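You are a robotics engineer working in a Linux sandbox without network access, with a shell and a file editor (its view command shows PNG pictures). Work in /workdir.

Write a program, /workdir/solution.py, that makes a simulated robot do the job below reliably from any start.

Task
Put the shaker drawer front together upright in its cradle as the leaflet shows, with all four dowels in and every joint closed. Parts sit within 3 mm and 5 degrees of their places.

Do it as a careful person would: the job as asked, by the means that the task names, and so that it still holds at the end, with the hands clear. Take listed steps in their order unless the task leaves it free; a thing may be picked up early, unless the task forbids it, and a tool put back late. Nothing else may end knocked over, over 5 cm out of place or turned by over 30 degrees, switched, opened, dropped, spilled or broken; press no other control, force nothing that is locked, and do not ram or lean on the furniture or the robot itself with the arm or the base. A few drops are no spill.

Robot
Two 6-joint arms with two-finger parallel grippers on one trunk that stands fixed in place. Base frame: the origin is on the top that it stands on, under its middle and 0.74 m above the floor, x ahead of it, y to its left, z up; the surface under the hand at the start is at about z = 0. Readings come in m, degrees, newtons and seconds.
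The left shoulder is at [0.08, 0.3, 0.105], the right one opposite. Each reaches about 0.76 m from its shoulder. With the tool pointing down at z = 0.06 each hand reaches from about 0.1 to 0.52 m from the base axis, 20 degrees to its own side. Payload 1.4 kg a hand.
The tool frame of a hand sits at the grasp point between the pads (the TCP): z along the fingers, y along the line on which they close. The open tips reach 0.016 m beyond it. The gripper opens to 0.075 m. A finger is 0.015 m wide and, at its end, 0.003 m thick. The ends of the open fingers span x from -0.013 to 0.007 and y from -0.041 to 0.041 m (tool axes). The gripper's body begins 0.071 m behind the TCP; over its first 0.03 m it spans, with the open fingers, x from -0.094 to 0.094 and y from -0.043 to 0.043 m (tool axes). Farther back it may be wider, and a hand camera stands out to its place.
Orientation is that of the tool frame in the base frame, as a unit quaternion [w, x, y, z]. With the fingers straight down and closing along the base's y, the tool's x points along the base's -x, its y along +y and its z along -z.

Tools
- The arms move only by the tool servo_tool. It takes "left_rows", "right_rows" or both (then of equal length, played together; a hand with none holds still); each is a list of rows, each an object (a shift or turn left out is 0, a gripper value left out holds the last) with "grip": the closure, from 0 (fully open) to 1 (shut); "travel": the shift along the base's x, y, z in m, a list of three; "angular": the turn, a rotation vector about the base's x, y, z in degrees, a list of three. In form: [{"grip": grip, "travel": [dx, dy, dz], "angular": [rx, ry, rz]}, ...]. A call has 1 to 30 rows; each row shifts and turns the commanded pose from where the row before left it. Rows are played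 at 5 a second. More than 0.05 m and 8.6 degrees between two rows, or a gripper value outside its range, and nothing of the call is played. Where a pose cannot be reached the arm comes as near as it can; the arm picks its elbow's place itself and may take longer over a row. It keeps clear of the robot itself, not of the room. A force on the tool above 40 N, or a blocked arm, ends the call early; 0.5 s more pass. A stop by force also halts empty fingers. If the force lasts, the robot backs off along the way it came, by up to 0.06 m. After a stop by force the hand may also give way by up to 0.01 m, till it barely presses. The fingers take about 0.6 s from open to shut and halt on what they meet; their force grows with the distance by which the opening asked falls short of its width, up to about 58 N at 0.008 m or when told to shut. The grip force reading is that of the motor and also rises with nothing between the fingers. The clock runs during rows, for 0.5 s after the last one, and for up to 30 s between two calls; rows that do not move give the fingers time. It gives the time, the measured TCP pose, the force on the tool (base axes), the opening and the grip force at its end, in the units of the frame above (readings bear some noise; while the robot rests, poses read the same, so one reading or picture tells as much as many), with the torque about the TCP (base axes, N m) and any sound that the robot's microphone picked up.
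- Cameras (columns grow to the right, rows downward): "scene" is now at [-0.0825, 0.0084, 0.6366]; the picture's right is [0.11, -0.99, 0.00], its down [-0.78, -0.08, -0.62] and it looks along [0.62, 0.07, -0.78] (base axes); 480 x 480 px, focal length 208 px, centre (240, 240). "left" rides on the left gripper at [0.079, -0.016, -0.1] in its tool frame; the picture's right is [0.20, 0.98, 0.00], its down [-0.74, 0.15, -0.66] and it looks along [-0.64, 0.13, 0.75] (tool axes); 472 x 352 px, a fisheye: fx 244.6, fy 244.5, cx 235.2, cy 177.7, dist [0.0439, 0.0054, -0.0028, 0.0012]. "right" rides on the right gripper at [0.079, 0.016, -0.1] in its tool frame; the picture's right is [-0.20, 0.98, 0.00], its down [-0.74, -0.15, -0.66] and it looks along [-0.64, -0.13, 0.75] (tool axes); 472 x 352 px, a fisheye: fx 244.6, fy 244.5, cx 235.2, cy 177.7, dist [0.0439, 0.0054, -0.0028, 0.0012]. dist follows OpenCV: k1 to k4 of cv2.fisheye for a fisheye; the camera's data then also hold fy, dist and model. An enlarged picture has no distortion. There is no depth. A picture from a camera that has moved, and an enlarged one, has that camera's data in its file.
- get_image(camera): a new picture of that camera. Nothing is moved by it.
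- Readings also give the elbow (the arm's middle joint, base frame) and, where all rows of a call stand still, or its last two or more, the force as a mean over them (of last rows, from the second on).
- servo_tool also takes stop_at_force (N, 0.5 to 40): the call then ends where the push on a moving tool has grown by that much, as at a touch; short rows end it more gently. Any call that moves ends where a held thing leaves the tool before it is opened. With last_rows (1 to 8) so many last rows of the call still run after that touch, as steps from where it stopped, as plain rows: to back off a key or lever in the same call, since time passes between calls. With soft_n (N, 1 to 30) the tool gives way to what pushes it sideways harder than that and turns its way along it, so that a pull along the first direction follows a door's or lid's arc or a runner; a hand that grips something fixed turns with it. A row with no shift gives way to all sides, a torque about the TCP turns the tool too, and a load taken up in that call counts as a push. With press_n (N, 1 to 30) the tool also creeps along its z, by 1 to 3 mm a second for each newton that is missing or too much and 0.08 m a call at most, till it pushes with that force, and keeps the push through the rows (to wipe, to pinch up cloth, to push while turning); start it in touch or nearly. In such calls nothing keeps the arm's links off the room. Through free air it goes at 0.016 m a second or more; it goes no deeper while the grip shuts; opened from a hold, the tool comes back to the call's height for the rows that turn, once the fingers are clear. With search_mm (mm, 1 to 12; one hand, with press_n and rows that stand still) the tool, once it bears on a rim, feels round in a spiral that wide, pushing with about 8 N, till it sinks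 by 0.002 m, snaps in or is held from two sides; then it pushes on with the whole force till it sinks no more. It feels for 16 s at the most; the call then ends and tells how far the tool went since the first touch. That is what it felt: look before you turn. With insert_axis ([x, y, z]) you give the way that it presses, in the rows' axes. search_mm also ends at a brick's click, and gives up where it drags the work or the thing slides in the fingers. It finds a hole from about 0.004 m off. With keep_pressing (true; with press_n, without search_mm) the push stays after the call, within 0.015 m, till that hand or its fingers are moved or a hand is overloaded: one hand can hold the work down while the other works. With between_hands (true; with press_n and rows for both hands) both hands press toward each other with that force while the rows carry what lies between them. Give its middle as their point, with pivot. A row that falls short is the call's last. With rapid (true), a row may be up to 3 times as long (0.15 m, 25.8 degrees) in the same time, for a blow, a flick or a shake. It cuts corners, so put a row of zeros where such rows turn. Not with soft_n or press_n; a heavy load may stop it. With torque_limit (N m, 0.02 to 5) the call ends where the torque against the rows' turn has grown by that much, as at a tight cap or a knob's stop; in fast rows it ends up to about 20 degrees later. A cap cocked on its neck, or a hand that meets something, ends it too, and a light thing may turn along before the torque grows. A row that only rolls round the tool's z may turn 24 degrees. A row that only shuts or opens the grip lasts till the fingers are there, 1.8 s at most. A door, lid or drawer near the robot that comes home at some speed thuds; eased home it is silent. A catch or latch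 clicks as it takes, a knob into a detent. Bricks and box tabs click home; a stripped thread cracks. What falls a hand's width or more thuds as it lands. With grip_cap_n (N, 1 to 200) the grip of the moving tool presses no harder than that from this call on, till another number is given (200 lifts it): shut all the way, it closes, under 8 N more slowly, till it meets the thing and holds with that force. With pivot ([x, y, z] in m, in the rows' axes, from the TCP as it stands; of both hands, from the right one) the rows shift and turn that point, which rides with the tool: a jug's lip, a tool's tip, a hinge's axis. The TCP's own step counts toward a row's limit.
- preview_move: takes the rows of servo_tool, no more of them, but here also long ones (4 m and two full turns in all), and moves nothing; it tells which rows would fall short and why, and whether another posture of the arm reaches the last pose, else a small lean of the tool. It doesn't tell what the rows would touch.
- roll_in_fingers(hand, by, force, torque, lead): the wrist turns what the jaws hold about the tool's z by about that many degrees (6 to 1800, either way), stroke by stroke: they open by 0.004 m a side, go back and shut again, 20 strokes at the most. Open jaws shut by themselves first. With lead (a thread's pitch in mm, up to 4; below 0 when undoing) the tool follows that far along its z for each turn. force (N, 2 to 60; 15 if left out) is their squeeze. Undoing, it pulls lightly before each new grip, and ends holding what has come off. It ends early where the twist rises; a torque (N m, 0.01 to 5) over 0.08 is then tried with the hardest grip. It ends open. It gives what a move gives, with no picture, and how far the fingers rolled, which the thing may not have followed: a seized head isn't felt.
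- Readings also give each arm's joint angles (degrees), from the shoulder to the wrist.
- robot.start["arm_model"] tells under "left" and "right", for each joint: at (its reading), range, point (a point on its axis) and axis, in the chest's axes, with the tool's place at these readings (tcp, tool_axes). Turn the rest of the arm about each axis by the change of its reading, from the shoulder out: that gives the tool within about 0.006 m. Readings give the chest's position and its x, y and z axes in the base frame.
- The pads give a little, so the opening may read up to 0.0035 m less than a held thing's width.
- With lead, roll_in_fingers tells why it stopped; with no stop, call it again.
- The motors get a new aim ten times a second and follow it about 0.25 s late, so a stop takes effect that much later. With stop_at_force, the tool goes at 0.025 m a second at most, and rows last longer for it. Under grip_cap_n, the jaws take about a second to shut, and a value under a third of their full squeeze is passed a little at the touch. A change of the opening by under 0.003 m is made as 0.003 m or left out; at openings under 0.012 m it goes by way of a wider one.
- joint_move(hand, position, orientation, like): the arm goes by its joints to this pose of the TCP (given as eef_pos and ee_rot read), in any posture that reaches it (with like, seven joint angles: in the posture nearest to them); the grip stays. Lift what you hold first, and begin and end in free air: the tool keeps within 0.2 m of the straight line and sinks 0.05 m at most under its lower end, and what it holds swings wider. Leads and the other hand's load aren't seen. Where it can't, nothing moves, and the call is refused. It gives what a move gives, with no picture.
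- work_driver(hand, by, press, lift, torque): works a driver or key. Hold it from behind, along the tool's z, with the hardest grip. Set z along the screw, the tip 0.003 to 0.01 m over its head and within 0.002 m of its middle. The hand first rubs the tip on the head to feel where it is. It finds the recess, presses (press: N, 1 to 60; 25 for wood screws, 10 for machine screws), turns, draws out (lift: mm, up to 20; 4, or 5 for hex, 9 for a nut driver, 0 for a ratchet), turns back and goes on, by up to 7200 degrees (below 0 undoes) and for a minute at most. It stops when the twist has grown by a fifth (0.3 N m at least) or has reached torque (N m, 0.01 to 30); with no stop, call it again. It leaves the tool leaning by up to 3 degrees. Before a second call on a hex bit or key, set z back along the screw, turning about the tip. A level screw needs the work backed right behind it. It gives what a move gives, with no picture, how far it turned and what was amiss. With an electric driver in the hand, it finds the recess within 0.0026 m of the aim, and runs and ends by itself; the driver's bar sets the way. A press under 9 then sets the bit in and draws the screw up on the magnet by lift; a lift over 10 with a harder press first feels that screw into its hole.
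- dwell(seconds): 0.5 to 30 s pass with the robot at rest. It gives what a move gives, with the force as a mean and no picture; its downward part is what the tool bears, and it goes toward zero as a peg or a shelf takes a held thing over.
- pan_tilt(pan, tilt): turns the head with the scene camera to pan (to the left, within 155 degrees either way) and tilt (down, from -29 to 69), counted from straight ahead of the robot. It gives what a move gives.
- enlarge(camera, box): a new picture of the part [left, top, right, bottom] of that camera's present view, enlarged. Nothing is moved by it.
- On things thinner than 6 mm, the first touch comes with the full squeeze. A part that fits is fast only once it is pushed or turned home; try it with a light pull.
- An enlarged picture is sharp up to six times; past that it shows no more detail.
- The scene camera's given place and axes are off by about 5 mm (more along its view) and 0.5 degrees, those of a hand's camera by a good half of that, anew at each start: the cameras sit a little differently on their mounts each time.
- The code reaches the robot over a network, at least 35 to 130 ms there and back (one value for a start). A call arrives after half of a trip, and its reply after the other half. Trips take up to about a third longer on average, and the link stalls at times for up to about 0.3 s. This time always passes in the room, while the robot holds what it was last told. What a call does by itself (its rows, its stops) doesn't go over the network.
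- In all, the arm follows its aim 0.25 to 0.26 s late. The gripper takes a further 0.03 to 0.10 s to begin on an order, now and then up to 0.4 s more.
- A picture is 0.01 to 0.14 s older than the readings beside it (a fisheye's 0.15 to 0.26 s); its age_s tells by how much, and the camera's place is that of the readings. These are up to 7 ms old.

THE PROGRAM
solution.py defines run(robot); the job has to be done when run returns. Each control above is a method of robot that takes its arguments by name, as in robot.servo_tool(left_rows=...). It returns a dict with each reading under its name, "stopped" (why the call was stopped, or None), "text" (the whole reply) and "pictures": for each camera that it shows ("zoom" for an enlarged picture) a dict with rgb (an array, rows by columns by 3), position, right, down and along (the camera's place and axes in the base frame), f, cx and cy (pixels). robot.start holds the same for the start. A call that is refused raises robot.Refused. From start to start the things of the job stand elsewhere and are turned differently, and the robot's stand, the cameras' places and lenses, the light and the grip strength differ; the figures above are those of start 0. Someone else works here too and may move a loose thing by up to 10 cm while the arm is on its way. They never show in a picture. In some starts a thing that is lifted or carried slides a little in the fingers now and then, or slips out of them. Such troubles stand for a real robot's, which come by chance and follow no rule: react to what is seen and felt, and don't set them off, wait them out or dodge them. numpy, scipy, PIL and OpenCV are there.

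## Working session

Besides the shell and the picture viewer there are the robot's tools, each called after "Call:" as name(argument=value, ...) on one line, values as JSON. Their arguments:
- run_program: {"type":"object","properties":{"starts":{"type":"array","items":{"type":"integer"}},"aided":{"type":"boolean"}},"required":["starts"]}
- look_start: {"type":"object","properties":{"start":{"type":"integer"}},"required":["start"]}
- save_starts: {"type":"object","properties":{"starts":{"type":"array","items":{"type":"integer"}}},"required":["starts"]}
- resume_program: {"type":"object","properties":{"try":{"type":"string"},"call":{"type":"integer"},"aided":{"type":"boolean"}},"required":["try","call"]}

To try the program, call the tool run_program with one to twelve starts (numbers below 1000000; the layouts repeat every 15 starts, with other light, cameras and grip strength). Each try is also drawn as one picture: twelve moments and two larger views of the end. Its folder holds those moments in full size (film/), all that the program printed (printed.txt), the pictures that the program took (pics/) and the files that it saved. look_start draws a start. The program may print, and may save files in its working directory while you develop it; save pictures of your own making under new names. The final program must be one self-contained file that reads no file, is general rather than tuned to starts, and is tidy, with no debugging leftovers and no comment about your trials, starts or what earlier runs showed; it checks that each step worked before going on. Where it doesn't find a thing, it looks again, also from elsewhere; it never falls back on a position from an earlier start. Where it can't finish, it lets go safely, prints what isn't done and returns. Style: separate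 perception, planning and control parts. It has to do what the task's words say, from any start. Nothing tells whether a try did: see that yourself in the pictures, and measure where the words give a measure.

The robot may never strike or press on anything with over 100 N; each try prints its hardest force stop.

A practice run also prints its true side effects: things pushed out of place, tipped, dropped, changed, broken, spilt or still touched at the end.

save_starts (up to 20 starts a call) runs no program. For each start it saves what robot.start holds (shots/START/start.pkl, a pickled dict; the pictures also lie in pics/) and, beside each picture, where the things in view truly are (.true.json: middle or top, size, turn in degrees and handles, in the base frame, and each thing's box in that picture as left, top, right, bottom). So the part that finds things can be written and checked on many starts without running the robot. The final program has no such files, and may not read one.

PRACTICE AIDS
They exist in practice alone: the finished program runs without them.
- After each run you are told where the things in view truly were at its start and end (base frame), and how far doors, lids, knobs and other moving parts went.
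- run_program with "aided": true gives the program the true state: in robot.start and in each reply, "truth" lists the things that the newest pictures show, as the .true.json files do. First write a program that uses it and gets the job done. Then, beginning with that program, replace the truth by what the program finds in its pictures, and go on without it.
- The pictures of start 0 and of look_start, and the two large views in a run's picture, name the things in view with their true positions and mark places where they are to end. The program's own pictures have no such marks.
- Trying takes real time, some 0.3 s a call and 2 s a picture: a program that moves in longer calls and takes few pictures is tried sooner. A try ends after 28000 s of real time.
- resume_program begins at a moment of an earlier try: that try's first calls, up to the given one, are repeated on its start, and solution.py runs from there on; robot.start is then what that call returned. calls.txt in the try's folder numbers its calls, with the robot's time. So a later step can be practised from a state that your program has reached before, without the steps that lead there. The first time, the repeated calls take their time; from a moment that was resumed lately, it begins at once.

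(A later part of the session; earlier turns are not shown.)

```bash
cd /workdir; cat src/d_world.py; cat src/h_eyes.py
```

```text
from c_search import *
# ======================================================================================
# Perception: what is known of where everything is
# ======================================================================================

HALF_X, HALF_Y, HALF_Z = turn(x=math.pi), turn(y=math.pi), turn(z=math.pi)
LEANING = shift(z=0.132) @ turn(x=-30 * DEG)
CONTENTS = {STILE_HOLDER: [("stile", STILE, shift(-0.085, 0, 0.064)), ("muntin", MUNTIN, shift(0, 0, 0.064)),
                           ("stile", STILE, shift(0.085, 0, 0.064) @ HALF_Z)],
            PANEL_HOLDER: [("panel", PANEL, shift(0, e * 0.042, 0.0604)) for e in SIDES],
            DOWEL_HOLDER: [("dowel", DOWEL, shift(x * MM, 0, 0.025)) for x in (-60, -20, 20, 60)]}
LOOK_ALIKES = {RAIL: (HALF_X,), STILE: (HALF_Z,)}  # turns that move nothing but the groove
WELL_SEEN = 0.5  # share of an outline that is found where a thing is truly there


class Unfinished(Exception):
    """The job cannot go on."""


class Placement(Frame):
    """A frame with the belief of how it stands on a base frame or, without one, in the world.

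    `slack` is the uncertainty that comes on top from one look to the next, and `doubt` is how far the
    frame may be off when the pictures speak against the belief. Both are given in the frame's own axes."""

    def __init__(self, relative, covariance, slack, base=None, doubt=np.zeros((6, 6))):
        self.relative, self.covariance, self.slack, self.base, self.doubt = relative, covariance, slack, base, doubt
        self.predict()

    def ride(self):
        self.T = self.relative if self.base is None else self.base.T @ self.relative

    def predict(self):
        if self.base is not None:
            self.base.predict()
        self.ride()
        return self.T

    def tie(self):
        return Tie(self, self.covariance + self.slack, self.base, self.relative)

    def learn(self, fit):
        self.relative = self.T if self.base is None else inverse(self.base.T) @ self.T
        self.covariance = fit.covariance(self, self.base)

    def redefine(self, change):
        """Puts the frame at `change` in its former axes, as for a turn that leaves a part looking the same."""
        self.relative = self.relative @ change
        self.covariance, self.slack, self.doubt = seen_from(change, self.covariance, self.slack, self.doubt)
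        self.ride()


def seen_from(T, *covariances):
    """Covariances of a frame, put into the axes of a frame that rides on it at T."""
    return [carried(T) @ covariance @ carried(T).T for covariance in covariances]


class ToolPlacement(Placement):
    """Where a tool truly is for given joint readings: a Kalman filter over the errors of the arm.

    Its state is an offset and a give under load for each joint, a shift of the arm's foot, and a
    further error of each joint that changes as the arm moves."""

    STEADY = np.r_[np.array([1.2, 1.2, 1.2, 2, 2, 2]) * DEG, np.array([0, 0.15, 0.2, 0.8, 0.8, 0.8]) * DEG,
                   np.array([7, 7, 3]) * MM]
    USUAL_GIVE = 0.07 * DEG  # of shoulder and elbow, for each N m
    WANDER = np.array([0.25, 0.25, 0.3, 0.5, 0.5, 0.5]) * DEG

    def __init__(self, chain, q):
        self.nominal, self.chain, self.q, self.base = chain, copy.copy(chain), q, None
        self.state, self.errors = np.zeros(21), np.diag(np.r_[self.STEADY, self.WANDER] ** 2)
        self.state[7:9], self.push = self.USUAL_GIVE, 0.0
        self.predict()

    def _mixing(self, q):
        load = self.chain.weight_torques(q) + self.chain.push_torques(q, self.push)
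        return np.hstack([np.eye(6), np.diag(load), np.zeros((6, 3)), np.eye(6)])

    def joint_errors(self, q):
        return self._mixing(q) @ self.state

    def pose_at(self, q):
        return self.chain.forward(q + self.joint_errors(q))

    def readings_for(self, posture):
        """The joint readings at which the arm truly has this posture."""
        return posture - self.joint_errors(posture - self.joint_errors(posture))

    def moved_to(self, q):
        kept = np.r_[np.ones(15), np.full(6, math.exp(-np.linalg.norm(q - self.q) / (60 * DEG)))]
        self.state, self.q = self.state * kept, q
        self.errors = self.errors * np.outer(kept, kept) + np.diag(np.r_[self.STEADY, self.WANDER] ** 2 * (1 - kept ** 2))
        self.loosen(0.15)

    def loosen(self, share):
        """Allows for a change in the arm that its readings do not show, as from a load or a push."""
        now = np.diag(self.errors)[15:]
        self.errors[15:, 15:] += np.diag((share * self.WANDER) ** 2 * np.maximum(1 - now / (2 * self.WANDER) ** 2, 0))

    def predict(self):
        self.T = self.pose_at(self.q)
        return self.T

    def _slope(self):
        H = self.chain.jacobian(self.q + self.joint_errors(self.q)) @ self._mixing(self.q)
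        H[:3, 12:15] = self.T[:3, :3].T
        return H

    def tie(self):
        H = self._slope()
        return Tie(self, H @ self.errors @ H.T + spread(0.05, 0.02), None, self.pose_at(self.q))

    def learn(self, fit):
        H = self._slope()
        expected = H @ self.errors @ H.T + spread(0.05, 0.02)
        gain = self.errors @ H.T @ np.linalg.inv(expected)
        for _ in range(2):
            self.state = self.state + gain @ step_between(self.pose_at(self.q), self.T)
            self.chain.base = self.nominal.base + self.state[12:15]
        self.errors = self.errors - gain @ (expected - fit.covariance(self)) @ gain.T
        off = self.joint_errors(self.q)
        self.chain.low, self.chain.high = self.nominal.low + np.maximum(off, 0), self.nominal.high + np.minimum(off, 0)


class Thing(Body):
    """A body of the job. `support` is the thing or arm that it rests in, or None for the table."""

    def __init__(self, name, shape):
        super().__init__(name, shape, None)
        self.support, self.slot, self.is_doubted = None, None, False

    def stand(self, T, shifts=10.0, turns=5.0):
        covariance, slack, doubt = seen_from(pose(T[:3, :3]), spread((shifts, shifts, 0.2), (0.2, 0.2, turns)),
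                                             spread((0.2, 0.2, 0), (0, 0, 0.05)), spread((8, 8, 0), (0, 0, 4)))
        self.frame, self.support = Placement(T, covariance, slack, None, doubt), None

    def rest_in(self, holder, relative, shifts=(0.7, 0.5, 0.3), turns=(1.5, 1.0, 1.0)):
        self.frame = Placement(relative, spread(shifts, turns), spread(0.1, 0.15), holder.frame, spread((2, 2, 5), 2.5))
        self.support = holder

    def ride_on(self, arm):
        """Between the fingers a part can slide along their pads, and turn about the line on which they close."""
        relative = inverse(arm.T) @ self.T
        covariance, slack, doubt = seen_from(relative, spread(1.0, 2.0), spread(0.15, 0.25), spread((7, 0.4, 8), (1, 6, 1)))
        self.frame, self.support = Placement(relative, covariance, slack, arm.tool, doubt), arm


class World:
    """The things of the job."""

    def __init__(self):
        self.leaflet, self.cradle = Thing("leaflet", LEAFLET), Thing("cradle", CRADLE)
        self.holders = [Thing(name, shape) for name, shape in (
            ("stile holder", STILE_HOLDER), ("panel holder", PANEL_HOLDER), ("dowel holder", DOWEL_HOLDER))]
        self.parts = [Thing("rail", RAIL) for _ in range(2)]
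        for holder in self.holders:
            for name, shape, _ in CONTENTS[holder.shape]:
                self.parts.append(Thing(name, shape))
                self.parts[-1].support = holder
        self.table, self.table_top = None, None

    def set_table(self, bounds):
        self.table = bounds
        self.table_top = Body("table", Shape([box(*bounds.T / MM, (-20, 0), "table")]), Frame(np.eye(4)))

    def things(self):
        """The things whose place is known, each with its pose brought up to date."""
        known = [t for t in [self.leaflet, self.cradle] + self.holders + self.parts if t.frame is not None]
        for thing in known:
            thing.frame.predict()
        return known

    def contents(self, holder):
        return [part for part in self.parts if part.support is holder]


class Sighting:
    """Brings the beliefs into line with pictures that were all taken while nothing moved."""

    def __init__(self, world, robot_bodies, pictures):
        self.things, self.pictures, self.last = world.things(), list(pictures), None
        self.scene = self.things + robot_bodies + [world.table_top]
        for picture in self.pictures:
            picture.frame.predict()

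    def fit(self, bodies, reaches):
        views = [(picture, [body for body in bodies if shows(picture, body)]) for picture in self.pictures]
        frames = [picture.frame for picture in self.pictures] + [body.frame for _, shown in views for body in shown]
        for frame in frames:
            if frame.base is not None and frame.base not in frames:
                frames.append(frame.base)
        self.last = Fit(views, self.scene, [frame.tie() for frame in dict.fromkeys(frames)]).run(reaches)
        for thing in self.things:
            if thing.frame not in frames:
                thing.frame.ride()

    def doubtful(self):
        """The things that the pictures should show clearly, and do not show where the last fit has them."""
        supports = [(thing, *self.last.support(thing)) for thing in self.things]
        return [thing for thing, share, count in supports if count >= 12 and share < WELL_SEEN]

    def try_poses(self, thing, poses, looseness, margin, reaches=(6, 3, 2)):
        """Moves the thing to the best of these poses, each refined by a fit, if the pictures bear that one
        out better by `margin` than the pose that the thing is believed to have. Tells whether they did."""
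        frame, results = thing.frame, []
        frame.ride()
        for T, extra in [(frame.T, 0.0)] + [(T, looseness) for T in poses]:
            frame.T = T
            tie = Tie(frame, frame.covariance + frame.slack + extra, frame.base)
            fit = Fit([(picture, [thing]) for picture in self.pictures], self.scene, [tie]).run(reaches)
            results.append((fit.evidence(), tie.actual()))
        evidence, relative = max(results[1:], key=lambda result: result[0])
        is_better = evidence > results[0][0] + margin + 0.05 * abs(evidence)
        if is_better:
            frame.relative, frame.covariance = relative, frame.covariance + looseness
        frame.ride()
        return is_better

    def search_near(self, thing):
        """Looks for a thing all around its believed pose, in ever closer samples. Tells whether it had moved."""
        frame, random = thing.frame, np.random.default_rng(0)
        frame.ride()
        outlines = [o for o in (Outline(picture, thing, self.scene, 10.0) for picture in self.pictures) if len(o.points)]
        if not outlines:
            return False
        steps = np.zeros((1, 6))
        for scale, count in ((1.0, 1500), (0.3, 600), (0.1, 300)):
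            offsets = scale * random.multivariate_normal(np.zeros(6), frame.doubt, count)
            steps = np.vstack([steps, steps[random.integers(len(steps), size=count)] + offsets])
            poses = np.tile(np.eye(4), (len(steps), 1, 1))
            poses[:, :3, :3], poses[:, :3, 3] = Rotation.from_rotvec(steps[:, 3:]).as_matrix(), steps[:, :3]
            oddness = (steps @ np.linalg.pinv(frame.doubt) * steps).sum(1)
            best = np.argsort(0.5 * oddness - sum(outline.merits(frame.T @ poses) for outline in outlines))[:12]
            steps, poses = steps[best], frame.T @ poses[best]
        return self.try_poses(thing, poses[::5], 0.1 * frame.doubt, 8)

    def settle(self, extra_bodies=()):
        """Searches for the things that do not fit, leaves out those that still do not, and learns from the rest."""
        bodies = self.things + list(extra_bodies)
        suspects = self.doubtful()
        if suspects:
            self.fit([body for body in bodies if body not in suspects], (4, 2))
            for thing in suspects:
                if self.search_near(thing):
                    for other in self.things:
                        if other.support is thing:
                            other.frame.ride()
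            self.fit(bodies, (4, 3, 2))
            suspects = self.doubtful()
        for thing in self.things:
            if self.last.support(thing)[1] >= 12:
                thing.is_doubted = thing in suspects
        if suspects:
            self.fit([body for body in bodies if body not in suspects], (3, 2))
        self.accept()

    def accept(self):
        for frame in self.last.frames:
            frame.learn(self.last)


def shows(picture, body):
    """Whether a body lies in a picture, at least in part, and large enough to be measured."""
    local = transform(inverse(picture.frame.T) @ body.T, body.shape.skin(0.03))
    pixels = picture.pixels(local[local[:, 2] > 0.02])
    return picture.contains(pixels).sum() > 0 and np.ptp(pixels, axis=0).max() > 14
from g_arms import *
# ======================================================================================
# Control: taking pictures and bringing what is known up to date
# ======================================================================================

RESTING = {LEAFLET: (LEANING, (-140 * DEG, -40 * DEG)), RAIL: (shift(z=0.025), (-math.pi, 0.0))}
FOUND = 0.3  # the least merit of a search result that is followed up


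class Eyes:
    """The three cameras."""

    def __init__(self, robot, world, arms):
        self.robot, self.world, self.arms = robot, world, arms
        self.lens = Picture(robot.start["pictures"]["scene"])
        self.pan_tilt = robot.start["head pan, tilt"]
        self.head = Placement(self.lens.given, spread((5, 5, 8), 0.5), spread(0.03, 0.003))
        self.lens.frame = self.head
        self.pole = Body("pole", POLE, Frame(shift(-0.1)))

    def robot_bodies(self):
        return [body for arm in self.arms for body in arm.bodies()]

    def _enlarged(self, camera, box):
        return self.robot.enlarge(camera=camera, box=[int(v) for v in box])["pictures"]["zoom"]

    def close_up(self, camera, lens, points):
        """An enlarged picture around the points, or None if they are out of view."""
        pixels = lens.project(points)
        if not lens.contains(pixels).any():
            return None
        low, high = np.maximum(pixels.min(0), 0), np.minimum(pixels.max(0), (lens.width, lens.height))
        half = int(np.clip((high - low).max() / 2, 40, 110))
        middle = np.clip((low + high) / 2, half, np.array([lens.width, lens.height]) - half).astype(int)
        return Picture(self._enlarged(camera, np.r_[middle - half, middle + half]), lens.frame)

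    def overview(self):
        """A sharp picture of the whole table from the head."""
        wide = self.robot.get_image(camera="scene")["pictures"]["scene"]
        lens = Picture(wide)
        self.head.relative = lens.given @ inverse(self.lens.given) @ self.head.relative
        self.head.predict()
        self.lens, lens.frame = lens, self.head
        size = lens.width // 3
        top = np.clip(lens.project(np.array([0.7, 0.0, 0.15]))[1] - 10, 0, size)
        tiles = [self._enlarged("scene", (x, y, x + size, y + size)) for y in (top, top + size) for x in (0, size, 2 * size)]
        return Picture(mosaic(wide, tiles, 3), self.head)

    def survey(self):
        """Finds every thing that is not where it was believed to be."""
        world, picture = self.world, self.overview()
        table = TableMap(picture)
        if world.table is None:
            world.set_table(table.table)
        for thing in world.things():
            table.explain(thing.shape, thing.T)
        fresh = []
        for thing in [world.leaflet, world.cradle] + world.parts[:2] + world.holders:
            if thing.frame is None and self._search(table, thing):
                fresh.append(thing)
        sighting = Sighting(world, self.robot_bodies(), [picture])
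        sighting.fit([thing for thing in sighting.things if thing.support is None], (20, 14, 9, 6))
        sighting.fit(sighting.things, (4, 3, 2))
        for holder in world.holders:
            if holder in fresh:
                sighting.search_near(holder)
        sighting.fit(sighting.things, (4, 3, 2))
        sighting.settle()
        for part in world.parts:
            if part in fresh or part.support in fresh:
                self.tell_groove(sighting, part)

    def _search(self, table, thing):
        attitude, yaws = RESTING.get(thing.shape, (np.eye(4), (-math.pi, 0.0)))
        contents = [(shape, at) for _, shape, at in CONTENTS.get(thing.shape, [])]
        T, merit = table.find(thing.shape, attitude, [c for c in contents if c[0] is not DOWEL], yaws)
        if merit < FOUND:
            return False
        thing.stand(T)
        for part, (_, at) in zip(self.world.contents(thing), contents):
            part.rest_in(thing, at)
        for body in [thing] + self.world.contents(thing):
            table.explain(body.shape, body.T)
        return True

    @staticmethod
    def tell_groove(sighting, part):
        """Checks on which side of a part its groove is. Tells whether that is not the side believed so far."""
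        poses = [part.frame.predict() @ flip for flip in LOOK_ALIKES.get(part.shape, ())]
        return bool(poses) and sighting.try_poses(part, poses, spread(0.5, 0.5), 12, (2, 2))

    def look(self, arm, spots=(), radius=0.03, from_head=True):
        """Measures the hand, its load and the things in its view; the spots get enlarged pictures."""
        wide = Picture(self.robot.get_image(camera=arm.hand)["pictures"][arm.hand], arm.camera)
        sighting = Sighting(self.world, self.robot_bodies(), [wide])
        still = [thing for thing in sighting.things if thing is not arm.held]
        is_mount_unsure = arm.held is None and np.diag(arm.camera.covariance)[:3].min() > (1 * MM) ** 2
        fingers = [body for body in sighting.scene if body.name == "finger" and body.frame is arm.tool and is_mount_unsure]
        self._line_up(arm, sighting, still)
        sighting.fit(still + fingers, (14, 9, 6, 4, 3))
        for spot in spots:
            around = spot + radius * np.vstack([np.eye(3), -np.eye(3)])
            for camera, lens in [(arm.hand, arm.lens)] + [("scene", self.lens)] * from_head:
                sighting.pictures += filter(None, [self.close_up(camera, lens, around)])
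        if len(sighting.pictures) > 1:
            sighting.fit(still + fingers, (6, 4))
        if arm.held and sighting.search_near(arm.held):
            print("the", arm.held.name, "has slid in the fingers")
        sighting.fit(sighting.things + fingers, (4, 3, 2))
        sighting.settle(fingers)
        return sighting

    @staticmethod
    def _line_up(arm, sighting, still):
        """Turns the tool, with all that rides on it, so that the still things lie roughly right in its picture."""
        wide = sighting.pictures[0]
        middle, offset = best_shift(wide, [thing for thing in still if shows(wide, thing)], sighting.scene, 44)
        seen, expected = wide.rays(np.array([middle + offset, middle]))
        eye = arm.camera.T[:3, 3]
        arm.tool.T = pose(None, eye) @ pose(rotation(np.cross(seen, expected))) @ pose(None, -eye) @ arm.tool.T
        for frame in [arm.camera] + ([arm.held.frame] if arm.held else []):
            frame.ride()
```

```bash
cd /workdir; cat src/e_space.py; cat dev/sol_main.py dev/harness.py; ls dev
```

```text
from d_world import *
# ======================================================================================
# Planning: free space and paths through it
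# ======================================================================================

PARKED = np.radians([0, -35, 95, 15, 0, 0])
LINKS = [Shape([box((-r, r), (-r, r), (-r, length + r), "robot")]) for r, length in ((42, 264), (38, 252), (45, 74))]
ARM_FOOT = Shape([box((-48, 48), (-48, 48), (0, 140), "robot"), box((-40, 40), (-100, 100), (0, 8), "robot")])
POLE = Shape([box((-25, 25), (-25, 25), (0, 700), "robot"), box((-50, 50), (-50, 50), (0, 60), "robot")])
STALK = Shape([box((-15, 70), (-22, 22), (-140, -112), "robot"), box((62, 96), (-32, 32), (-120, -83), "robot")])
NOTICED = 0.04  # clearances beyond this are all alike


def gripper_bodies(frame, opening, offset):
    """The gripper as bodies on a frame; `offset` is the tool's pose in that frame."""
    return [Body("finger", FINGERS[side], frame, offset @ shift(y=side * opening / 2)) for side in SIDES] + [
        Body("palm", PALM, frame, offset)]


def link_bodies(chain, q):
    """The links of an arm between its foot and its gripper."""
    pitches = (q[1], q[1] + q[2] - chain.elbow_kink, q[1:4].sum())
    return [Body("link", shape, Frame(pose(about(2, q[0]) @ about(1, pitch), place)))
            for shape, pitch, place in zip(LINKS, pitches, chain.joints_at(q))]


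def tool_spheres(opening, camera):
    """Centres and radii of spheres that cover the gripper, in the tool's axes."""
    fingers = np.vstack([FINGERS[side].skin(0.012) + [0, side * opening / 2, 0] for side in SIDES])
    palm = np.array(list(itertools.product((-75, -40, -5), (-28, 0, 28), (-85,)))) * MM
    motor = np.array([(-44, 0, z) for z in (-115, -145)]) * MM
    stalk = np.linspace(motor[1], camera, 6)[2:-1]
    groups = ((fingers, np.clip(-0.08 * fingers[:, 2], 1 * MM, 4 * MM)), (palm, 0.026), (motor, 0.038),
              (stalk, 0.013), (camera[None], 0.022))
    return np.vstack([g for g, _ in groups]), np.concatenate([np.broadcast_to(r, len(g)) for g, r in groups])


class Obstacles:
    """Bodies as sets of boxes, and perhaps the table, for telling how far spheres are from them."""

    def __init__(self, bodies, table=None):
        self.table, self.bodies = table, []
        for body in bodies:
            corners = transform(body.T, body.shape.corners)
            boxes = [(s.centre, s.half) for s in body.shape.solids]
            self.bodies.append((corners.min(0), corners.max(0), inverse(body.T), *map(np.array, zip(*boxes))))

    def gaps(self, centres, radii):
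        """The least gap for each row of spheres."""
        gaps = np.full(centres.shape[:2], NOTICED)
        if self.table is not None:
            beyond = np.maximum(self.table[0, 1] - centres[..., 1], centres[..., 1] - self.table[1, 1])
            gaps = np.minimum(gaps, np.minimum(centres[..., 2], 0.08 - beyond) - radii)
        flat, reach = centres.reshape(-1, 3), np.broadcast_to(radii, gaps.shape).reshape(-1)
        low, high, gaps = flat - (reach + NOTICED)[:, None], flat + (reach + NOTICED)[:, None], gaps.reshape(-1)
        lowest, highest = low.min(0), high.max(0)
        for body_low, body_high, to_body, middles, halves in self.bodies:
            if (lowest < body_high).all() and (highest > body_low).all():
                near = np.flatnonzero((low < body_high).all(1) & (high > body_low).all(1))
                out = np.abs(transform(to_body, flat[near])[:, None] - middles) - halves
                distance = np.linalg.norm(np.maximum(out, 0), axis=2) + np.minimum(out.max(2), 0)
                gaps[near] = np.minimum(gaps[near], distance.min(1) - reach[near])
        return gaps.reshape(centres.shape[:2]).min(1)


class Space:
    """Tells how clear one arm, with its gripper and load, is of the things around it."""

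    def __init__(self, chain, spheres, obstacles):
        self.chain, self.obstacles = chain, obstacles
        self.centres, self.radii = spheres

    def clearance(self, q):
        """The least gap in each of the postures q."""
        tool, joints = placed(self.chain.forward(q), self.centres), self.chain.joints_at(q)
        share = np.linspace(0, 1, 7)[:, None]
        arm = np.concatenate([joints[:, i, None] * (1 - share) + joints[:, i + 1, None] * share for i in (0, 1)], 1)
        outward = (about(2, q[:, 0]) @ about(1, q[:, 1:4].sum(1)))[:, :, 0]
        wrist = np.stack([joints[:, 3], joints[:, 3] - 0.06 * outward], 1)
        foot = np.broadcast_to(self.chain.base * np.array([[1, 1, 0.3], [1, 1, 0.8]]), (len(q), 2, 3))
        own = np.concatenate([foot, arm[:, :11]], 1)
        squares = (tool ** 2).sum(2)[:, :, None] + (own ** 2).sum(2)[:, None] - 2 * tool @ own.transpose(0, 2, 1)
        to_own = (np.sqrt(np.maximum(squares.min(2), 0)) - self.radii).min(1) - 0.048
        return np.minimum.reduce([to_own, self.obstacles.gaps(tool, self.radii),
                                  self.obstacles.gaps(np.concatenate([arm[:, 3:], wrist], 1), 0.045)])


def joint_line(a, b, step=2 * DEG):
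    return np.linspace(a, b, 2 + int(np.abs(b - a).max() / step))


class PathFinder:
    """Joint paths that keep a wide berth, except near their ends, where less may be all there is."""

    def __init__(self, space, start, goal, berth):
        self.space, self.chain, self.ends, self.berth = space, space.chain, np.array([start, goal]), berth
        self.end_gaps = np.minimum(space.clearance(self.ends), berth) - 3 * MM
        self.end_margins = np.minimum(self.chain.margin(self.ends), 2 * DEG) - 0.5 * DEG
        self.random = np.random.default_rng(0)

    def is_free(self, a, b):
        q = joint_line(a, b)
        away = np.abs(q[:, None] - self.ends).max(2)
        if (self.chain.margin(q) < self.end_margins.min()).any():
            return False
        wrists = self.chain.joints_at(q)[:, 3] - self.chain.base
        if (wrists[:, 0] * np.cos(q[:, 0]) + wrists[:, 1] * np.sin(q[:, 0]) < 0.06).any():
            return False
        needed = np.minimum((self.end_gaps + 0.05 * away).min(1), self.berth)
        return all((self.space.clearance(q[part]) >= needed[part]).all()
                   for part in (slice(2, None, 4), slice(None)) if len(q[part]))

    def find(self, tries=400):
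        """Grows a tree of postures from either end until they meet. None if they do not."""
        start, goal = self.ends
        if self.is_free(start, goal):
            return [start, goal]
        for via in self._raised_routes():
            route = [start, *via, goal]
            if all(self.is_free(a, b) for a, b in zip(route, route[1:])):
                return self._shortened(route)
        trees = [[(end, None)] for end in self.ends]
        for attempt in range(tries):
            near = self.ends[attempt % 2] + self.random.normal(0, 0.1 + 0.5 * self.random.random(), 6)
            tip = self._grow(trees[attempt % 2], np.clip(near, self.chain.low, self.chain.high), 25 * DEG)
            joined = tip and self._grow(trees[1 - attempt % 2], tip[0], math.inf)
            if joined:
                first, second = (tip, joined) if attempt % 2 == 0 else (joined, tip)
                return self._shortened(self._branch(first)[::-1] + self._branch(second)[1:])
        return None

    def _raised_routes(self):
        for lift in (10, 20, 35):
            yield [np.clip(q + np.radians([0, -lift, 0, 0, 0, 0]), self.chain.low, self.chain.high) for q in self.ends]

    def _grow(self, tree, toward, stride):
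        parent = min(tree, key=lambda node: np.linalg.norm(node[0] - toward))
        q = parent[0] + (toward - parent[0]) * min(1.0, stride / max(np.abs(toward - parent[0]).max(), 1e-9))
        if not self.is_free(parent[0], q):
            return None
        tree.append((q, parent))
        return tree[-1]

    @staticmethod
    def _branch(node):
        postures = []
        while node:
            postures.append(node[0])
            node = node[1]
        return postures

    def _shortened(self, route):
        kept = [0]
        while kept[-1] < len(route) - 1:
            kept.append(next(i for i in range(len(route) - 1, kept[-1], -1)
                             if i == kept[-1] + 1 or self.is_free(route[kept[-1]], route[i])))
        return [route[i] for i in kept]
import sys; sys.path[:0]=['/workdir/dev','/workdir/src']
import harness as H
def body(job,fresh,cfg):
    if fresh:
        job.raise_arms(); job.eyes.survey()
    for slot in job.slots[:cfg['upto']]:
        if not slot.is_done:
            H.mark(slot.name); job.do(slot)
def run(robot): H.session(robot,body)
"""dev only: counts calls, saves states for resuming, draws the fits"""
import sys,os,io,json,pickle,time,glob,traceback,importlib
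sys.path[:0]=['/workdir/dev','/workdir/src','/workdir']
import numpy as np, cv2
import i_job as J, d_world as W, a_geometry as A, h_eyes as E, g_arms as GA
from viz import draw
from mont import mont
np.set_printoptions(precision=1,suppress=True,linewidth=200)
SHAPES={n:v for m in (A,J) for n,v in vars(m).items() if isinstance(v,A.Shape)}
NAMES={id(v):n for n,v in SHAPES.items()}
class Robot:
    def __init__(s,robot,n=0): s.r=robot; s.n=n; s.start=robot.start; s.Refused=getattr(robot,'Refused',Exception); s.log=[]; s.last=None; s.pics=0
    def __getattr__(s,name):
        if name.startswith('_'): raise AttributeError(name)
        def f(**kw):
            r=getattr(s.r,name)(**kw); s.n+=1; s.pics+=name in ('get_image','enlarge')
            s.log.append((s.n,name,kw,{k:v for k,v in r.items() if k!='pictures'}))
            if 'clock' in r: s.last=r
            if r.get('stopped'): print(f'  [{s.n}] STOP',r['stopped'])
            snd=[l for l in r.get('text','').split('\n') if 'sound' in l or 'heard' in l]
            if snd: print(f'  [{s.n}]',snd)
            return r
        return f
class P(pickle.Pickler):
    def persistent_id(s,o):
        if isinstance(o,Robot): return 'robot'
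        if isinstance(o,A.Shape): return NAMES.get(id(o))
class U(pickle.Unpickler):
    def persistent_load(s,k): return s.robot if k=='robot' else SHAPES[k]
def dump(o,f):
    with open(f,'wb') as h: P(h).dump(o)
def load(f,robot=None):
    u=U(open(f,'rb')); u.robot=robot; return u.load()
CUR={}
def mark(name):
    r=CUR['robot']; dump(CUR['job'],f'state_{r.n}.pkl'); print(f'@{r.n} {name}')
def install(robot,cfg):
    CUR['robot']=robot; J.mark=mark; os.makedirs('fits',exist_ok=True); CUR['cal']=[]
    acc=W.Sighting.accept; look=E.Eyes.look; os.makedirs('looks',exist_ok=True)
    def look2(self,arm,*a,**k):
        dump((CUR['job'],arm,a,k,CUR["robot"].pics),f'looks/{CUR["robot"].n:04d}.pkl'); return look(self,arm,*a,**k)
    if not cfg.get('replay'): E.Eyes.look=look2
    def accept(self):
        fit=self.last; s=''
        for fr in fit.frames:
            if isinstance(fr,W.ToolPlacement):
                d=A.step_between(fr.pose_at(fr.q),fr.T); s+=f' tool {np.linalg.norm(d[:3])*1000:.1f}mm {np.degrees(np.linalg.norm(d[3:])):.2f}°'
                CUR['cal'].append((CUR["robot"].n,fr.nominal.base[1]>0,fr.q.copy(),fr.T.copy(),fit.covariance(fr)))
        acc(self); s+=''.join(' ?'+t.name for t in self.things if t.is_doubted)
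        bodies=list(dict.fromkeys(o.body for o in fit.outlines))
        s+=' | '+' '.join(f'{b.name[:3]}{"*" if isinstance(getattr(b,"support",0),GA.Arm) else ""}:{fit.support(b)[0]:.2f}/{fit.support(b)[1]}' for b in bodies if fit.support(b)[1]>8)
        if cfg.get('verbose',1): print(f'  [{CUR["robot"].n}] fit'+s)
        ims=[draw(p,fit.outlines,1.5 if p.width<600 else 1,f'{CUR["robot"].n}') for p,_ in fit.views]
        mont(ims,f'fits/{CUR["robot"].n:04d}.jpg',min(len(ims),3))
    W.Sighting.accept=accept
def session(raw,body):
    cfg=json.load(open('/workdir/dev/cfg.json')); t=time.time()
    if cfg.get('resume') and raw.start.get('clock')!=0:
        n=int(cfg['resume'].split('_')[-1][:-4]); robot=Robot(raw,n); job=load(cfg['resume'],robot); fresh=False
    else:
        robot=Robot(raw); job=J.Job(robot); fresh=True
    CUR['job']=job; install(robot,cfg)
    try: body(job,fresh,cfg)
    except Exception: print(traceback.format_exc()[-1200:])
    finally:
        pickle.dump((robot.log,CUR['cal']),open('log.pkl','wb')); mark('end'); print(f'{time.time()-t:.0f} s real')
__pycache__
a_geometry_old.py
an.py
c_edges_old.py
cal1.pkl
cal1.py
cal2.pkl
cal2.py
cal3.pkl
cal3.py
cal4.py
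cfg.json
data.py
ex.py
exp014.py
feas.py
feas2.py
feas3.py
fing.py
fing2.py
harness.py
jobs
lg.py
replay.py
search.pkl
shapes0.py
sol_main.py
sub.py
surveys.py
t.py
t_search.py
t_survey.py
viz.py
```

```bash
cd /workdir; cat src/b_edges.py
```

```text
from a_geometry import *
# ======================================================================================
# Perception: pictures, and fitting the drawings to the edges in them
# ======================================================================================

# A tint is log red/green, log blue/green and, with little weight, log brightness. These are the
# tints of each material's upright and level faces, less that of the table.
TINTS = {"table": ((0.0, 0.0, -0.08), (0.0, 0.0, 0.0)),
         "wood": ((0.28, -0.17, 0.0), (0.21, -0.05, 0.12)),
         "brown": ((0.38, -0.18, -0.14), (0.38, -0.13, -0.03)),
         "dowel": ((0.51, -0.37, -0.06), (0.38, -0.18, 0.08)),
         "panel": ((0.18, 0.06, -0.04), (0.17, 0.06, 0.05)),
         "paper": ((0.16, 0.06, 0.06), (0.16, 0.06, 0.11)),
         "robot": ((0.17, 0.08, -0.2), (0.17, 0.08, -0.15)),
         "room": ((0.17, 0.06, 0.03), (0.17, 0.06, 0.03))}
MATERIALS = list(TINTS)
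TINT_TABLE = np.array(list(TINTS.values()))
CLEAR_CUT = 0.09  # the least change of tint by which an edge is known from a shadow
TABLE, ROBOT, ROOM = (MATERIALS.index(name) for name in ("table", "robot", "room"))


class Frame:
    """A pose that a fit may change."""

    def __init__(self, T):
        self.T = np.array(T)


class Body:
    """A shape that rides on a frame."""

    def __init__(self, name, shape, frame, offset=None):
        self.name, self.shape, self.frame = name, shape, frame
        self.offset = np.eye(4) if offset is None else offset

    @property
    def T(self):
        return self.frame.T @ self.offset


class Picture:
    """An image with its lens model; `frame` is the pose of the camera that took it."""

    def __init__(self, data, frame=None):
        self.rgb = np.asarray(data["rgb"])
        self.height, self.width = self.rgb.shape[:2]
        self.focal = np.array([data["f"], data.get("fy", data["f"])], float)
        self.fisheye = np.array(data["dist"], float) if data.get("model") == "fisheye" else None
        self.centre = np.array([data["cx"], data["cy"]], float)
        axes = np.array([data["right"], data["down"], data["along"]], float).T
        self.given = pose(Rotation.from_matrix(axes).as_matrix(), data["position"])
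        self.frame = frame or Frame(self.given)
        self._smoothed = {}

    def _bend(self, angle):
        return angle * np.polyval(np.r_[self.fisheye[::-1], 1.0], angle ** 2)

    def pixels(self, local):
        """Pixel coordinates of points in the camera's own axes."""
        if self.fisheye is None:
            return self.centre + self.focal * local[..., :2] / np.maximum(local[..., 2:], 1e-4)
        across = np.maximum(np.linalg.norm(local[..., :2], axis=-1, keepdims=True), 1e-9)
        return self.centre + self.focal * local[..., :2] / across * self._bend(np.arctan2(across, local[..., 2:]))

    def project(self, points):
        return self.pixels(transform(inverse(self.frame.T), points))

    def rays(self, pixels):
        """Unit directions, in the world's axes, that the pixels look along."""
        xy = (pixels - self.centre) / self.focal
        if self.fisheye is None:
            local = unit(np.c_[xy, np.ones(len(xy))])
        else:
            bent = np.maximum(np.linalg.norm(xy, axis=1, keepdims=True), 1e-9)
            angle = bent.copy()
            for _ in range(6):
                angle *= bent / self._bend(angle)
            local = np.c_[xy / bent * np.sin(angle), np.cos(angle)]
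        return local @ self.frame.T[:3, :3].T

    def contains(self, pixels, border=0.0):
        return np.all((pixels > border) & (pixels < np.array([self.width, self.height]) - border), axis=-1)

    def colours(self, pixels, blur=0.7):
        """Smoothed colour at the pixels (any leading shape)."""
        if blur not in self._smoothed:
            self._smoothed[blur] = cv2.GaussianBlur(self.rgb.astype(np.float32), (0, 0), blur)
        at = (pixels - 0.5).astype(np.float32)
        at = at.reshape(len(at), -1, 2)
        found = cv2.remap(self._smoothed[blur], at[..., 0], at[..., 1], cv2.INTER_CUBIC,
                          borderMode=cv2.BORDER_REPLICATE)
        return np.maximum(found, 0).reshape(pixels.shape[:-1] + (3,))


def tint_of(colours):
    logs = np.log(colours + 6.0)
    return np.stack([logs[..., 0] - logs[..., 1], logs[..., 2] - logs[..., 1], 0.2 * logs[..., 1]], -1)


def cast(origin, directions, bodies):
    """What each ray meets first: distance, material, surface normal and index of the body."""
    count = len(directions)
    distance, material, owner = np.full(count, 9.0), np.full(count, ROOM), np.full(count, -1)
    normal = np.tile(UP, (count, 1))
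    for index, body in enumerate(bodies):
        T = body.T
        start, along = transform(inverse(T), origin), directions @ T[:3, :3]
        for solid in body.shape.solids:
            to_centre = solid.centre - start
            near = np.flatnonzero(to_centre @ to_centre - (along @ to_centre) ** 2 < solid.radius ** 2)
            if not len(near):
                continue
            slope = along[near] @ solid.planes[:, :3].T
            slope[np.abs(slope) < 1e-12] = 1e-12
            reach = -(solid.planes[:, :3] @ start + solid.planes[:, 3]) / slope
            entering = np.where(slope < 0, reach, -np.inf)
            face, enter = entering.argmax(1), entering.max(1)
            hit = (enter < np.where(slope > 0, reach, np.inf).min(1)) & (enter > 0) & (enter < distance[near])
            rays = near[hit]
            distance[rays], material[rays], owner[rays] = enter[hit], MATERIALS.index(solid.material), index
            normal[rays] = solid.planes[face[hit], :3] @ T[:3, :3].T
    return distance, material, normal, owner


class Outline:
    """Points on those edges of a body that a picture should show, and the change of tint across each."""

    def __init__(self, picture, body, scene, spacing=7.0, gap=2.5):
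        self.picture, self.body = picture, body
        eye = picture.frame.T[:3, 3]
        points, tangents, edge, share = self._spread(body.shape, transform(inverse(body.T), eye), spacing)
        self.points, self.tangents, self.edge, self.share = points, tangents, edge, share
        self.contrast, self.trust = np.zeros((len(points), 3)), np.ones(len(points))
        self.is_clear = np.zeros(len(points), bool)
        pixels, normals = self.in_picture()
        inside = picture.contains(pixels, 4.0) & (self.local()[:, 2] > 0.02)
        self._keep(inside)
        pixels, normals = pixels[inside], normals[inside]
        if not len(pixels):
            return
        offsets = np.array([-gap, -0.3, 0.0, 0.3, gap])
        probes = pixels[:, None] + offsets[:, None] * normals[:, None]
        rays = picture.rays(probes.reshape(-1, 2))
        distance, material, surface, _ = (a.reshape((len(pixels), 5) + a.shape[1:]) for a in cast(eye, rays, scene))
        hits = rays.reshape(-1, 5, 3) * distance[..., None]

        def same_face(i, j):
            return ((material[:, i] == material[:, j]) & ((surface[:, i] * surface[:, j]).sum(1) > 0.9)
                    & (np.abs(((hits[:, i] - hits[:, j]) * surface[:, i]).sum(1)) < 0.5 * MM))

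        seen = distance[:, 2] > np.linalg.norm(self.local(), axis=1) - 0.3 * MM
        distinct = ~same_face(1, 3) | body.shape.is_rim[self.edge]
        is_round = material == MATERIALS.index("dowel")
        alone = ((same_face(0, 1) | is_round[:, :2].all(1)) & (same_face(3, 4) | is_round[:, 3:].all(1)))
        boundary = (material[:, 1] != material[:, 3]) & (material[:, 0] == material[:, 1]) & (material[:, 3] == material[:, 4])
        tints = TINT_TABLE[material, (surface[..., 2] > 0.6).astype(int)]
        self.contrast = (tints[:, 3] - tints[:, 1]) * (material[:, 3] != material[:, 1])[:, None]
        self.trust = np.where(alone, 1.0, 0.15)
        self.is_clear = (np.linalg.norm(self.contrast, axis=1) > CLEAR_CUT) & (material != ROOM).all(1)
        unscreened = (material != ROBOT).all(1) | ((body.shape.material == "robot") & boundary)
        self._keep(seen & distinct & (alone | boundary) & unscreened)

    def _spread(self, shape, eye, spacing):
        ends, normals = shape.edges, shape.edge_normals
        facing = np.einsum("ekj,ej->ek", normals, eye - ends.mean(1)) > 0
        sharp = (normals[:, 0] * normals[:, 1]).sum(1) < 0.82
        wanted = np.where(shape.is_rim, facing[:, 0], (facing[:, 0] != facing[:, 1]) | (facing.all(1) & sharp))
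        edge = np.flatnonzero(wanted)
        a, b = ends[edge, 0], ends[edge, 1]
        span = np.arccos(np.clip((unit(a - eye) * unit(b - eye)).sum(1), -1, 1)) * self.picture.focal[0]
        counts = np.where(span > 1.0, np.clip(np.maximum(span / spacing, np.minimum(span / 3, 4)), 1, 300), 0).astype(int)
        share = np.concatenate([(np.arange(n) + 0.5) / n for n in counts] + [[]])
        edge = np.repeat(edge, counts)
        a, b = ends[edge, 0], ends[edge, 1]
        return a + share[:, None] * (b - a), unit(b - a), edge, share

    def _keep(self, mask):
        for name in ("points", "tangents", "edge", "share", "contrast", "trust", "is_clear"):
            setattr(self, name, getattr(self, name)[mask])

    def local(self):
        return transform(inverse(self.picture.frame.T) @ self.body.T, self.points)

    def in_picture(self):
        """Where the points fall in the picture, and the edge normals there."""
        relative = inverse(self.picture.frame.T) @ self.body.T
        local = transform(relative, self.points)
        pixels = self.picture.pixels(local)
        along = self.picture.pixels(local + 1e-4 * self.tangents @ relative[:3, :3].T) - pixels
        return pixels, unit(np.c_[-along[:, 1], along[:, 0]] + 1e-12)

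    def match(self, reach):
        """Looks across each point, up to `reach` pixels away, for the edge that it stands for."""
        pixels, normals = self.in_picture()
        self.normals, self.found, self.weight = normals, pixels, np.zeros(len(pixels))
        if not len(pixels):
            return
        stride, blur = (0.5, 0.6) if reach < 7 else (1.0, 1.2)
        offsets = np.arange(-math.ceil(reach / stride) - 3, math.ceil(reach / stride) + 4) * stride
        sideways = np.c_[normals[:, 1], -normals[:, 0]][:, None] * 1.5
        line = pixels[:, None] + offsets[:, None] * normals[:, None]
        profile = sum(self.picture.colours(line + k * sideways, blur) for k in (-1, 0, 1)) / 3
        before, after = profile[:, :-4], profile[:, 4:]
        offsets = offsets[2:-2]
        strength = np.linalg.norm(after - before, axis=2)
        size = np.linalg.norm(self.contrast, axis=1, keepdims=True)
        agreement = ((tint_of(after) - tint_of(before)) * self.contrast[:, None]).sum(2) / np.maximum(size, CLEAR_CUT) ** 2
        relative = strength / (np.linalg.norm(after + before, axis=2) / 2 + 40)
        merit = np.where(size > CLEAR_CUT, np.clip(agreement / 0.35, 0, 1), 0.6 * np.clip(relative / 0.09, 0, 1) * (reach < 7))
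        peak = np.zeros_like(strength, bool)
        peak[:, 1:-1] = (strength[:, 1:-1] >= strength[:, :-2]) & (strength[:, 1:-1] > strength[:, 2:])
        merit = merit * peak * (relative > 0.025) * self.picture.contains(line[:, 2:-2], 1.5)
        best = (merit * np.sqrt(relative) * np.exp(-0.5 * (offsets / (0.7 * reach)) ** 2))[:, 1:-1].argmax(1) + 1
        rows = np.arange(len(pixels))
        left, middle, right = (strength[rows, best + k] for k in (-1, 0, 1))
        vertex = np.clip(0.5 * (left - right) / np.minimum(left - 2 * middle + right, -1e-6), -0.5, 0.5)
        self.found = pixels + (offsets[best] + vertex * stride)[:, None] * normals
        self.weight = np.where(merit[rows, best] > 0.25, merit[rows, best], 0.0) * (self.trust if reach < 7 else 1.0)

    def merits(self, poses):
        """Roughly how many of the points lie on an edge of the picture with the body in each of these poses."""
        picture = self.picture
        gap = max(2.5, 1.2 * MM * picture.focal[0] / np.median(np.linalg.norm(self.local(), axis=1)))
        pixels, across = picture.project(placed(poses, self.points)), gap * self.in_picture()[1]
        before, after = (picture.colours(pixels + e * across, round(gap / 1.6)) for e in SIDES)
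        size = np.maximum(np.linalg.norm(self.contrast, axis=1), CLEAR_CUT)
        agreement = ((tint_of(after) - tint_of(before)) * self.contrast).sum(2) / size ** 2
        relative = np.linalg.norm(after - before, axis=2) / (np.linalg.norm(after + before, axis=2) / 2 + 40)
        merit = np.where(self.is_clear, np.clip(agreement / 0.7, -1, 1), 0.5 * np.clip(relative / 0.15, 0, 1))
        return (merit * picture.contains(pixels)).sum(1)

    def misses(self):
        return ((self.picture.pixels(self.local()) - self.found) * self.normals).sum(1)

    def slopes(self):
        """How the misses change with a step of the camera's frame and of the body's frame."""
        local = self.local()
        base = self.picture.pixels(local)
        gradient = np.stack([((self.picture.pixels(local + 1e-6 * axis) - base) * self.normals).sum(1) / 1e-6
                             for axis in np.eye(3)], 1)
        in_frame = gradient @ (inverse(self.picture.frame.T) @ self.body.frame.T)[:3, :3]
        on_frame = transform(self.body.offset, self.points)
        return -np.c_[gradient, np.cross(local, gradient)], np.c_[in_frame, np.cross(on_frame, in_frame)]

    def variances(self):
        """Variance of each miss. The points of one edge share the drawing's error, so they count less."""
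        group = np.where(self.body.shape.is_short[self.edge], 0, self.edge + 1)
        fellows = np.bincount(group)[group]
        drawing = 0.1 * MM * self.picture.focal[0] / np.linalg.norm(self.local(), axis=1)
        return 0.4 ** 2 + 0.5 * fellows * (0.25 ** 2 + drawing ** 2)

    def hits(self):
        """Which points have an edge of the picture right under them."""
        return (self.weight > 0) & (np.abs(self.misses()) < 1.2)


def spread(shifts, turns):
    """Covariance of a pose from standard deviations in mm and degrees, along and about its own axes."""
    return np.diag(np.r_[np.broadcast_to(shifts, 3) * MM, np.broadcast_to(turns, 3) * DEG] ** 2)


def carried(T):
    """Matrix that turns a step of one frame into the step of a frame that rides on it at T."""
    Rt = T[:3, :3].T
    return np.block([[Rt, Rt @ np.cross(np.eye(3), T[:3, 3]).T], [np.zeros((3, 3)), Rt]])


class Tie:
    """The belief that a frame stands at `expected`, in the axes of the frame `base` or of the world."""

    def __init__(self, frame, covariance, base=None, expected=None):
        self.frame, self.base, self.information = frame, base, np.linalg.inv(covariance)
        self.expected = self.actual() if expected is None else expected

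    def actual(self):
        return self.frame.T if self.base is None else inverse(self.base.T) @ self.frame.T


class Fit:
    """Moves the tied frames until the outlines of the bodies lie on the edges in the pictures."""

    def __init__(self, views, scene, ties):
        self.views, self.scene, self.ties = views, scene, ties
        self.frames = list(dict.fromkeys(tie.frame for tie in ties))
        self.outlines, self.information = [], None

    def run(self, reaches=(14, 8, 5, 3, 2)):
        for reach in reaches:
            outlines = (Outline(picture, body, self.scene) for picture, bodies in self.views for body in bodies)
            self.outlines = [outline for outline in outlines if len(outline.points)]
            for outline in self.outlines:
                outline.match(reach)
            for _ in range(3):
                self._improve(max(reach / 2.5, 0.8))
        return self

    def _columns(self, count, *slopes):
        J = np.zeros((count, 6 * len(self.frames)))
        for frame, slope in slopes:
            if frame in self.frames:
                first = 6 * self.frames.index(frame)
                J[:, first:first + 6] += slope
        return J

    def _improve(self, tolerance):
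        H, g = 0.0, 0.0
        for tie in self.ties:
            J = self._columns(6, (tie.frame, np.eye(6)), (tie.base, -carried(tie.actual())))
            H = H + J.T @ tie.information @ J
            g = g - J.T @ tie.information @ step_between(tie.expected, tie.actual())
        for outline in self.outlines:
            misses = outline.misses()
            weight = outline.weight / (1 + (misses / tolerance) ** 2) ** 2 / outline.variances()
            J = self._columns(len(misses), *zip((outline.picture.frame, outline.body.frame), outline.slopes()))
            H, g = H + J.T @ (J * weight[:, None]), g - J.T @ (weight * misses)
        self.information = H
        for frame, step in zip(self.frames, np.linalg.solve(H, g).reshape(-1, 6)):
            frame.T = nudged(frame.T, step)

    def covariance(self, frame, base=None):
        """Uncertainty of a frame, in the world or as seen from another frame."""
        relative = frame.T if base is None else inverse(base.T) @ frame.T
        J = self._columns(6, (frame, np.eye(6)), (base, -carried(relative)))
        return J @ np.linalg.solve(self.information, J.T)

    def support(self, body=None, picture=None):
        """The share of the clear-cut edge points that were found, and their number."""
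        hits = [o.hits()[o.is_clear] for o in self.outlines if body in (None, o.body) and picture in (None, o.picture)]
        hits = np.concatenate(hits + [[]])
        return hits.sum() / (len(hits) + 1), len(hits)

    def evidence(self):
        """Edge points that were found, less those that were not."""
        return sum((o.trust * np.where(o.hits(), np.minimum(o.weight / o.trust / 0.6, 1.0), -0.7)).sum()
                   for o in self.outlines)


def best_shift(picture, bodies, scene, reach):
    """The bodies' middle in the picture, and the shift in pixels that lays their outlines best on its edges."""
    pixels, normals, contrast = np.zeros((0, 2)), np.zeros((0, 2)), np.zeros((0, 3))
    for outline in (Outline(picture, body, scene) for body in bodies):
        if len(outline.points):
            pixels, normals, contrast = (np.vstack([old, new[outline.is_clear]]) for old, new in zip(
                (pixels, normals, contrast), outline.in_picture() + (outline.contrast,)))
    if len(pixels) < 8:
        return picture.centre, np.zeros(2)
    steps = np.arange(-reach, reach + 1, 2.0)
    shifts = np.stack(np.meshgrid(steps, steps), -1).reshape(-1, 2)
    at, across = pixels[:, None] + shifts, 3 * normals[:, None]
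    change = tint_of(picture.colours(at + across, 2.0)) - tint_of(picture.colours(at - across, 2.0))
    agreement = (change * contrast[:, None]).sum(2) / (contrast ** 2).sum(1)[:, None]
    merit = (np.clip(agreement, -0.7, 0.7) * picture.contains(at)).mean(0)
    return pixels.mean(0), shifts[(merit - 0.03 * (shifts ** 2).sum(1) / reach ** 2).argmax()]


def mosaic(wide, tiles, scale):
    """One picture, `scale` times the size of the wide one, with the enlarged tiles pasted in."""
    data = dict(wide, f=wide["f"] * scale, cx=wide["cx"] * scale, cy=wide["cy"] * scale)
    data["rgb"] = cv2.resize(np.asarray(wide["rgb"]), None, fx=scale, fy=scale, interpolation=cv2.INTER_CUBIC)
    for tile in tiles:
        k = data["f"] / tile["f"]
        placing = np.array([[k, 0, data["cx"] - 0.5 - k * (tile["cx"] - 0.5)],
                            [0, k, data["cy"] - 0.5 - k * (tile["cy"] - 0.5)]])
        pasted = data["rgb"].copy()
        cv2.warpAffine(np.asarray(tile["rgb"]), placing, pasted.shape[1::-1], pasted, cv2.INTER_LINEAR,
                       cv2.BORDER_TRANSPARENT)
        covered = (pasted != data["rgb"]).any(2)
        exposure = data["rgb"][covered].mean(0) / pasted[covered].mean(0)
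        data["rgb"][covered] = np.minimum(pasted[covered] * exposure + 0.5, 255)
    return data
```

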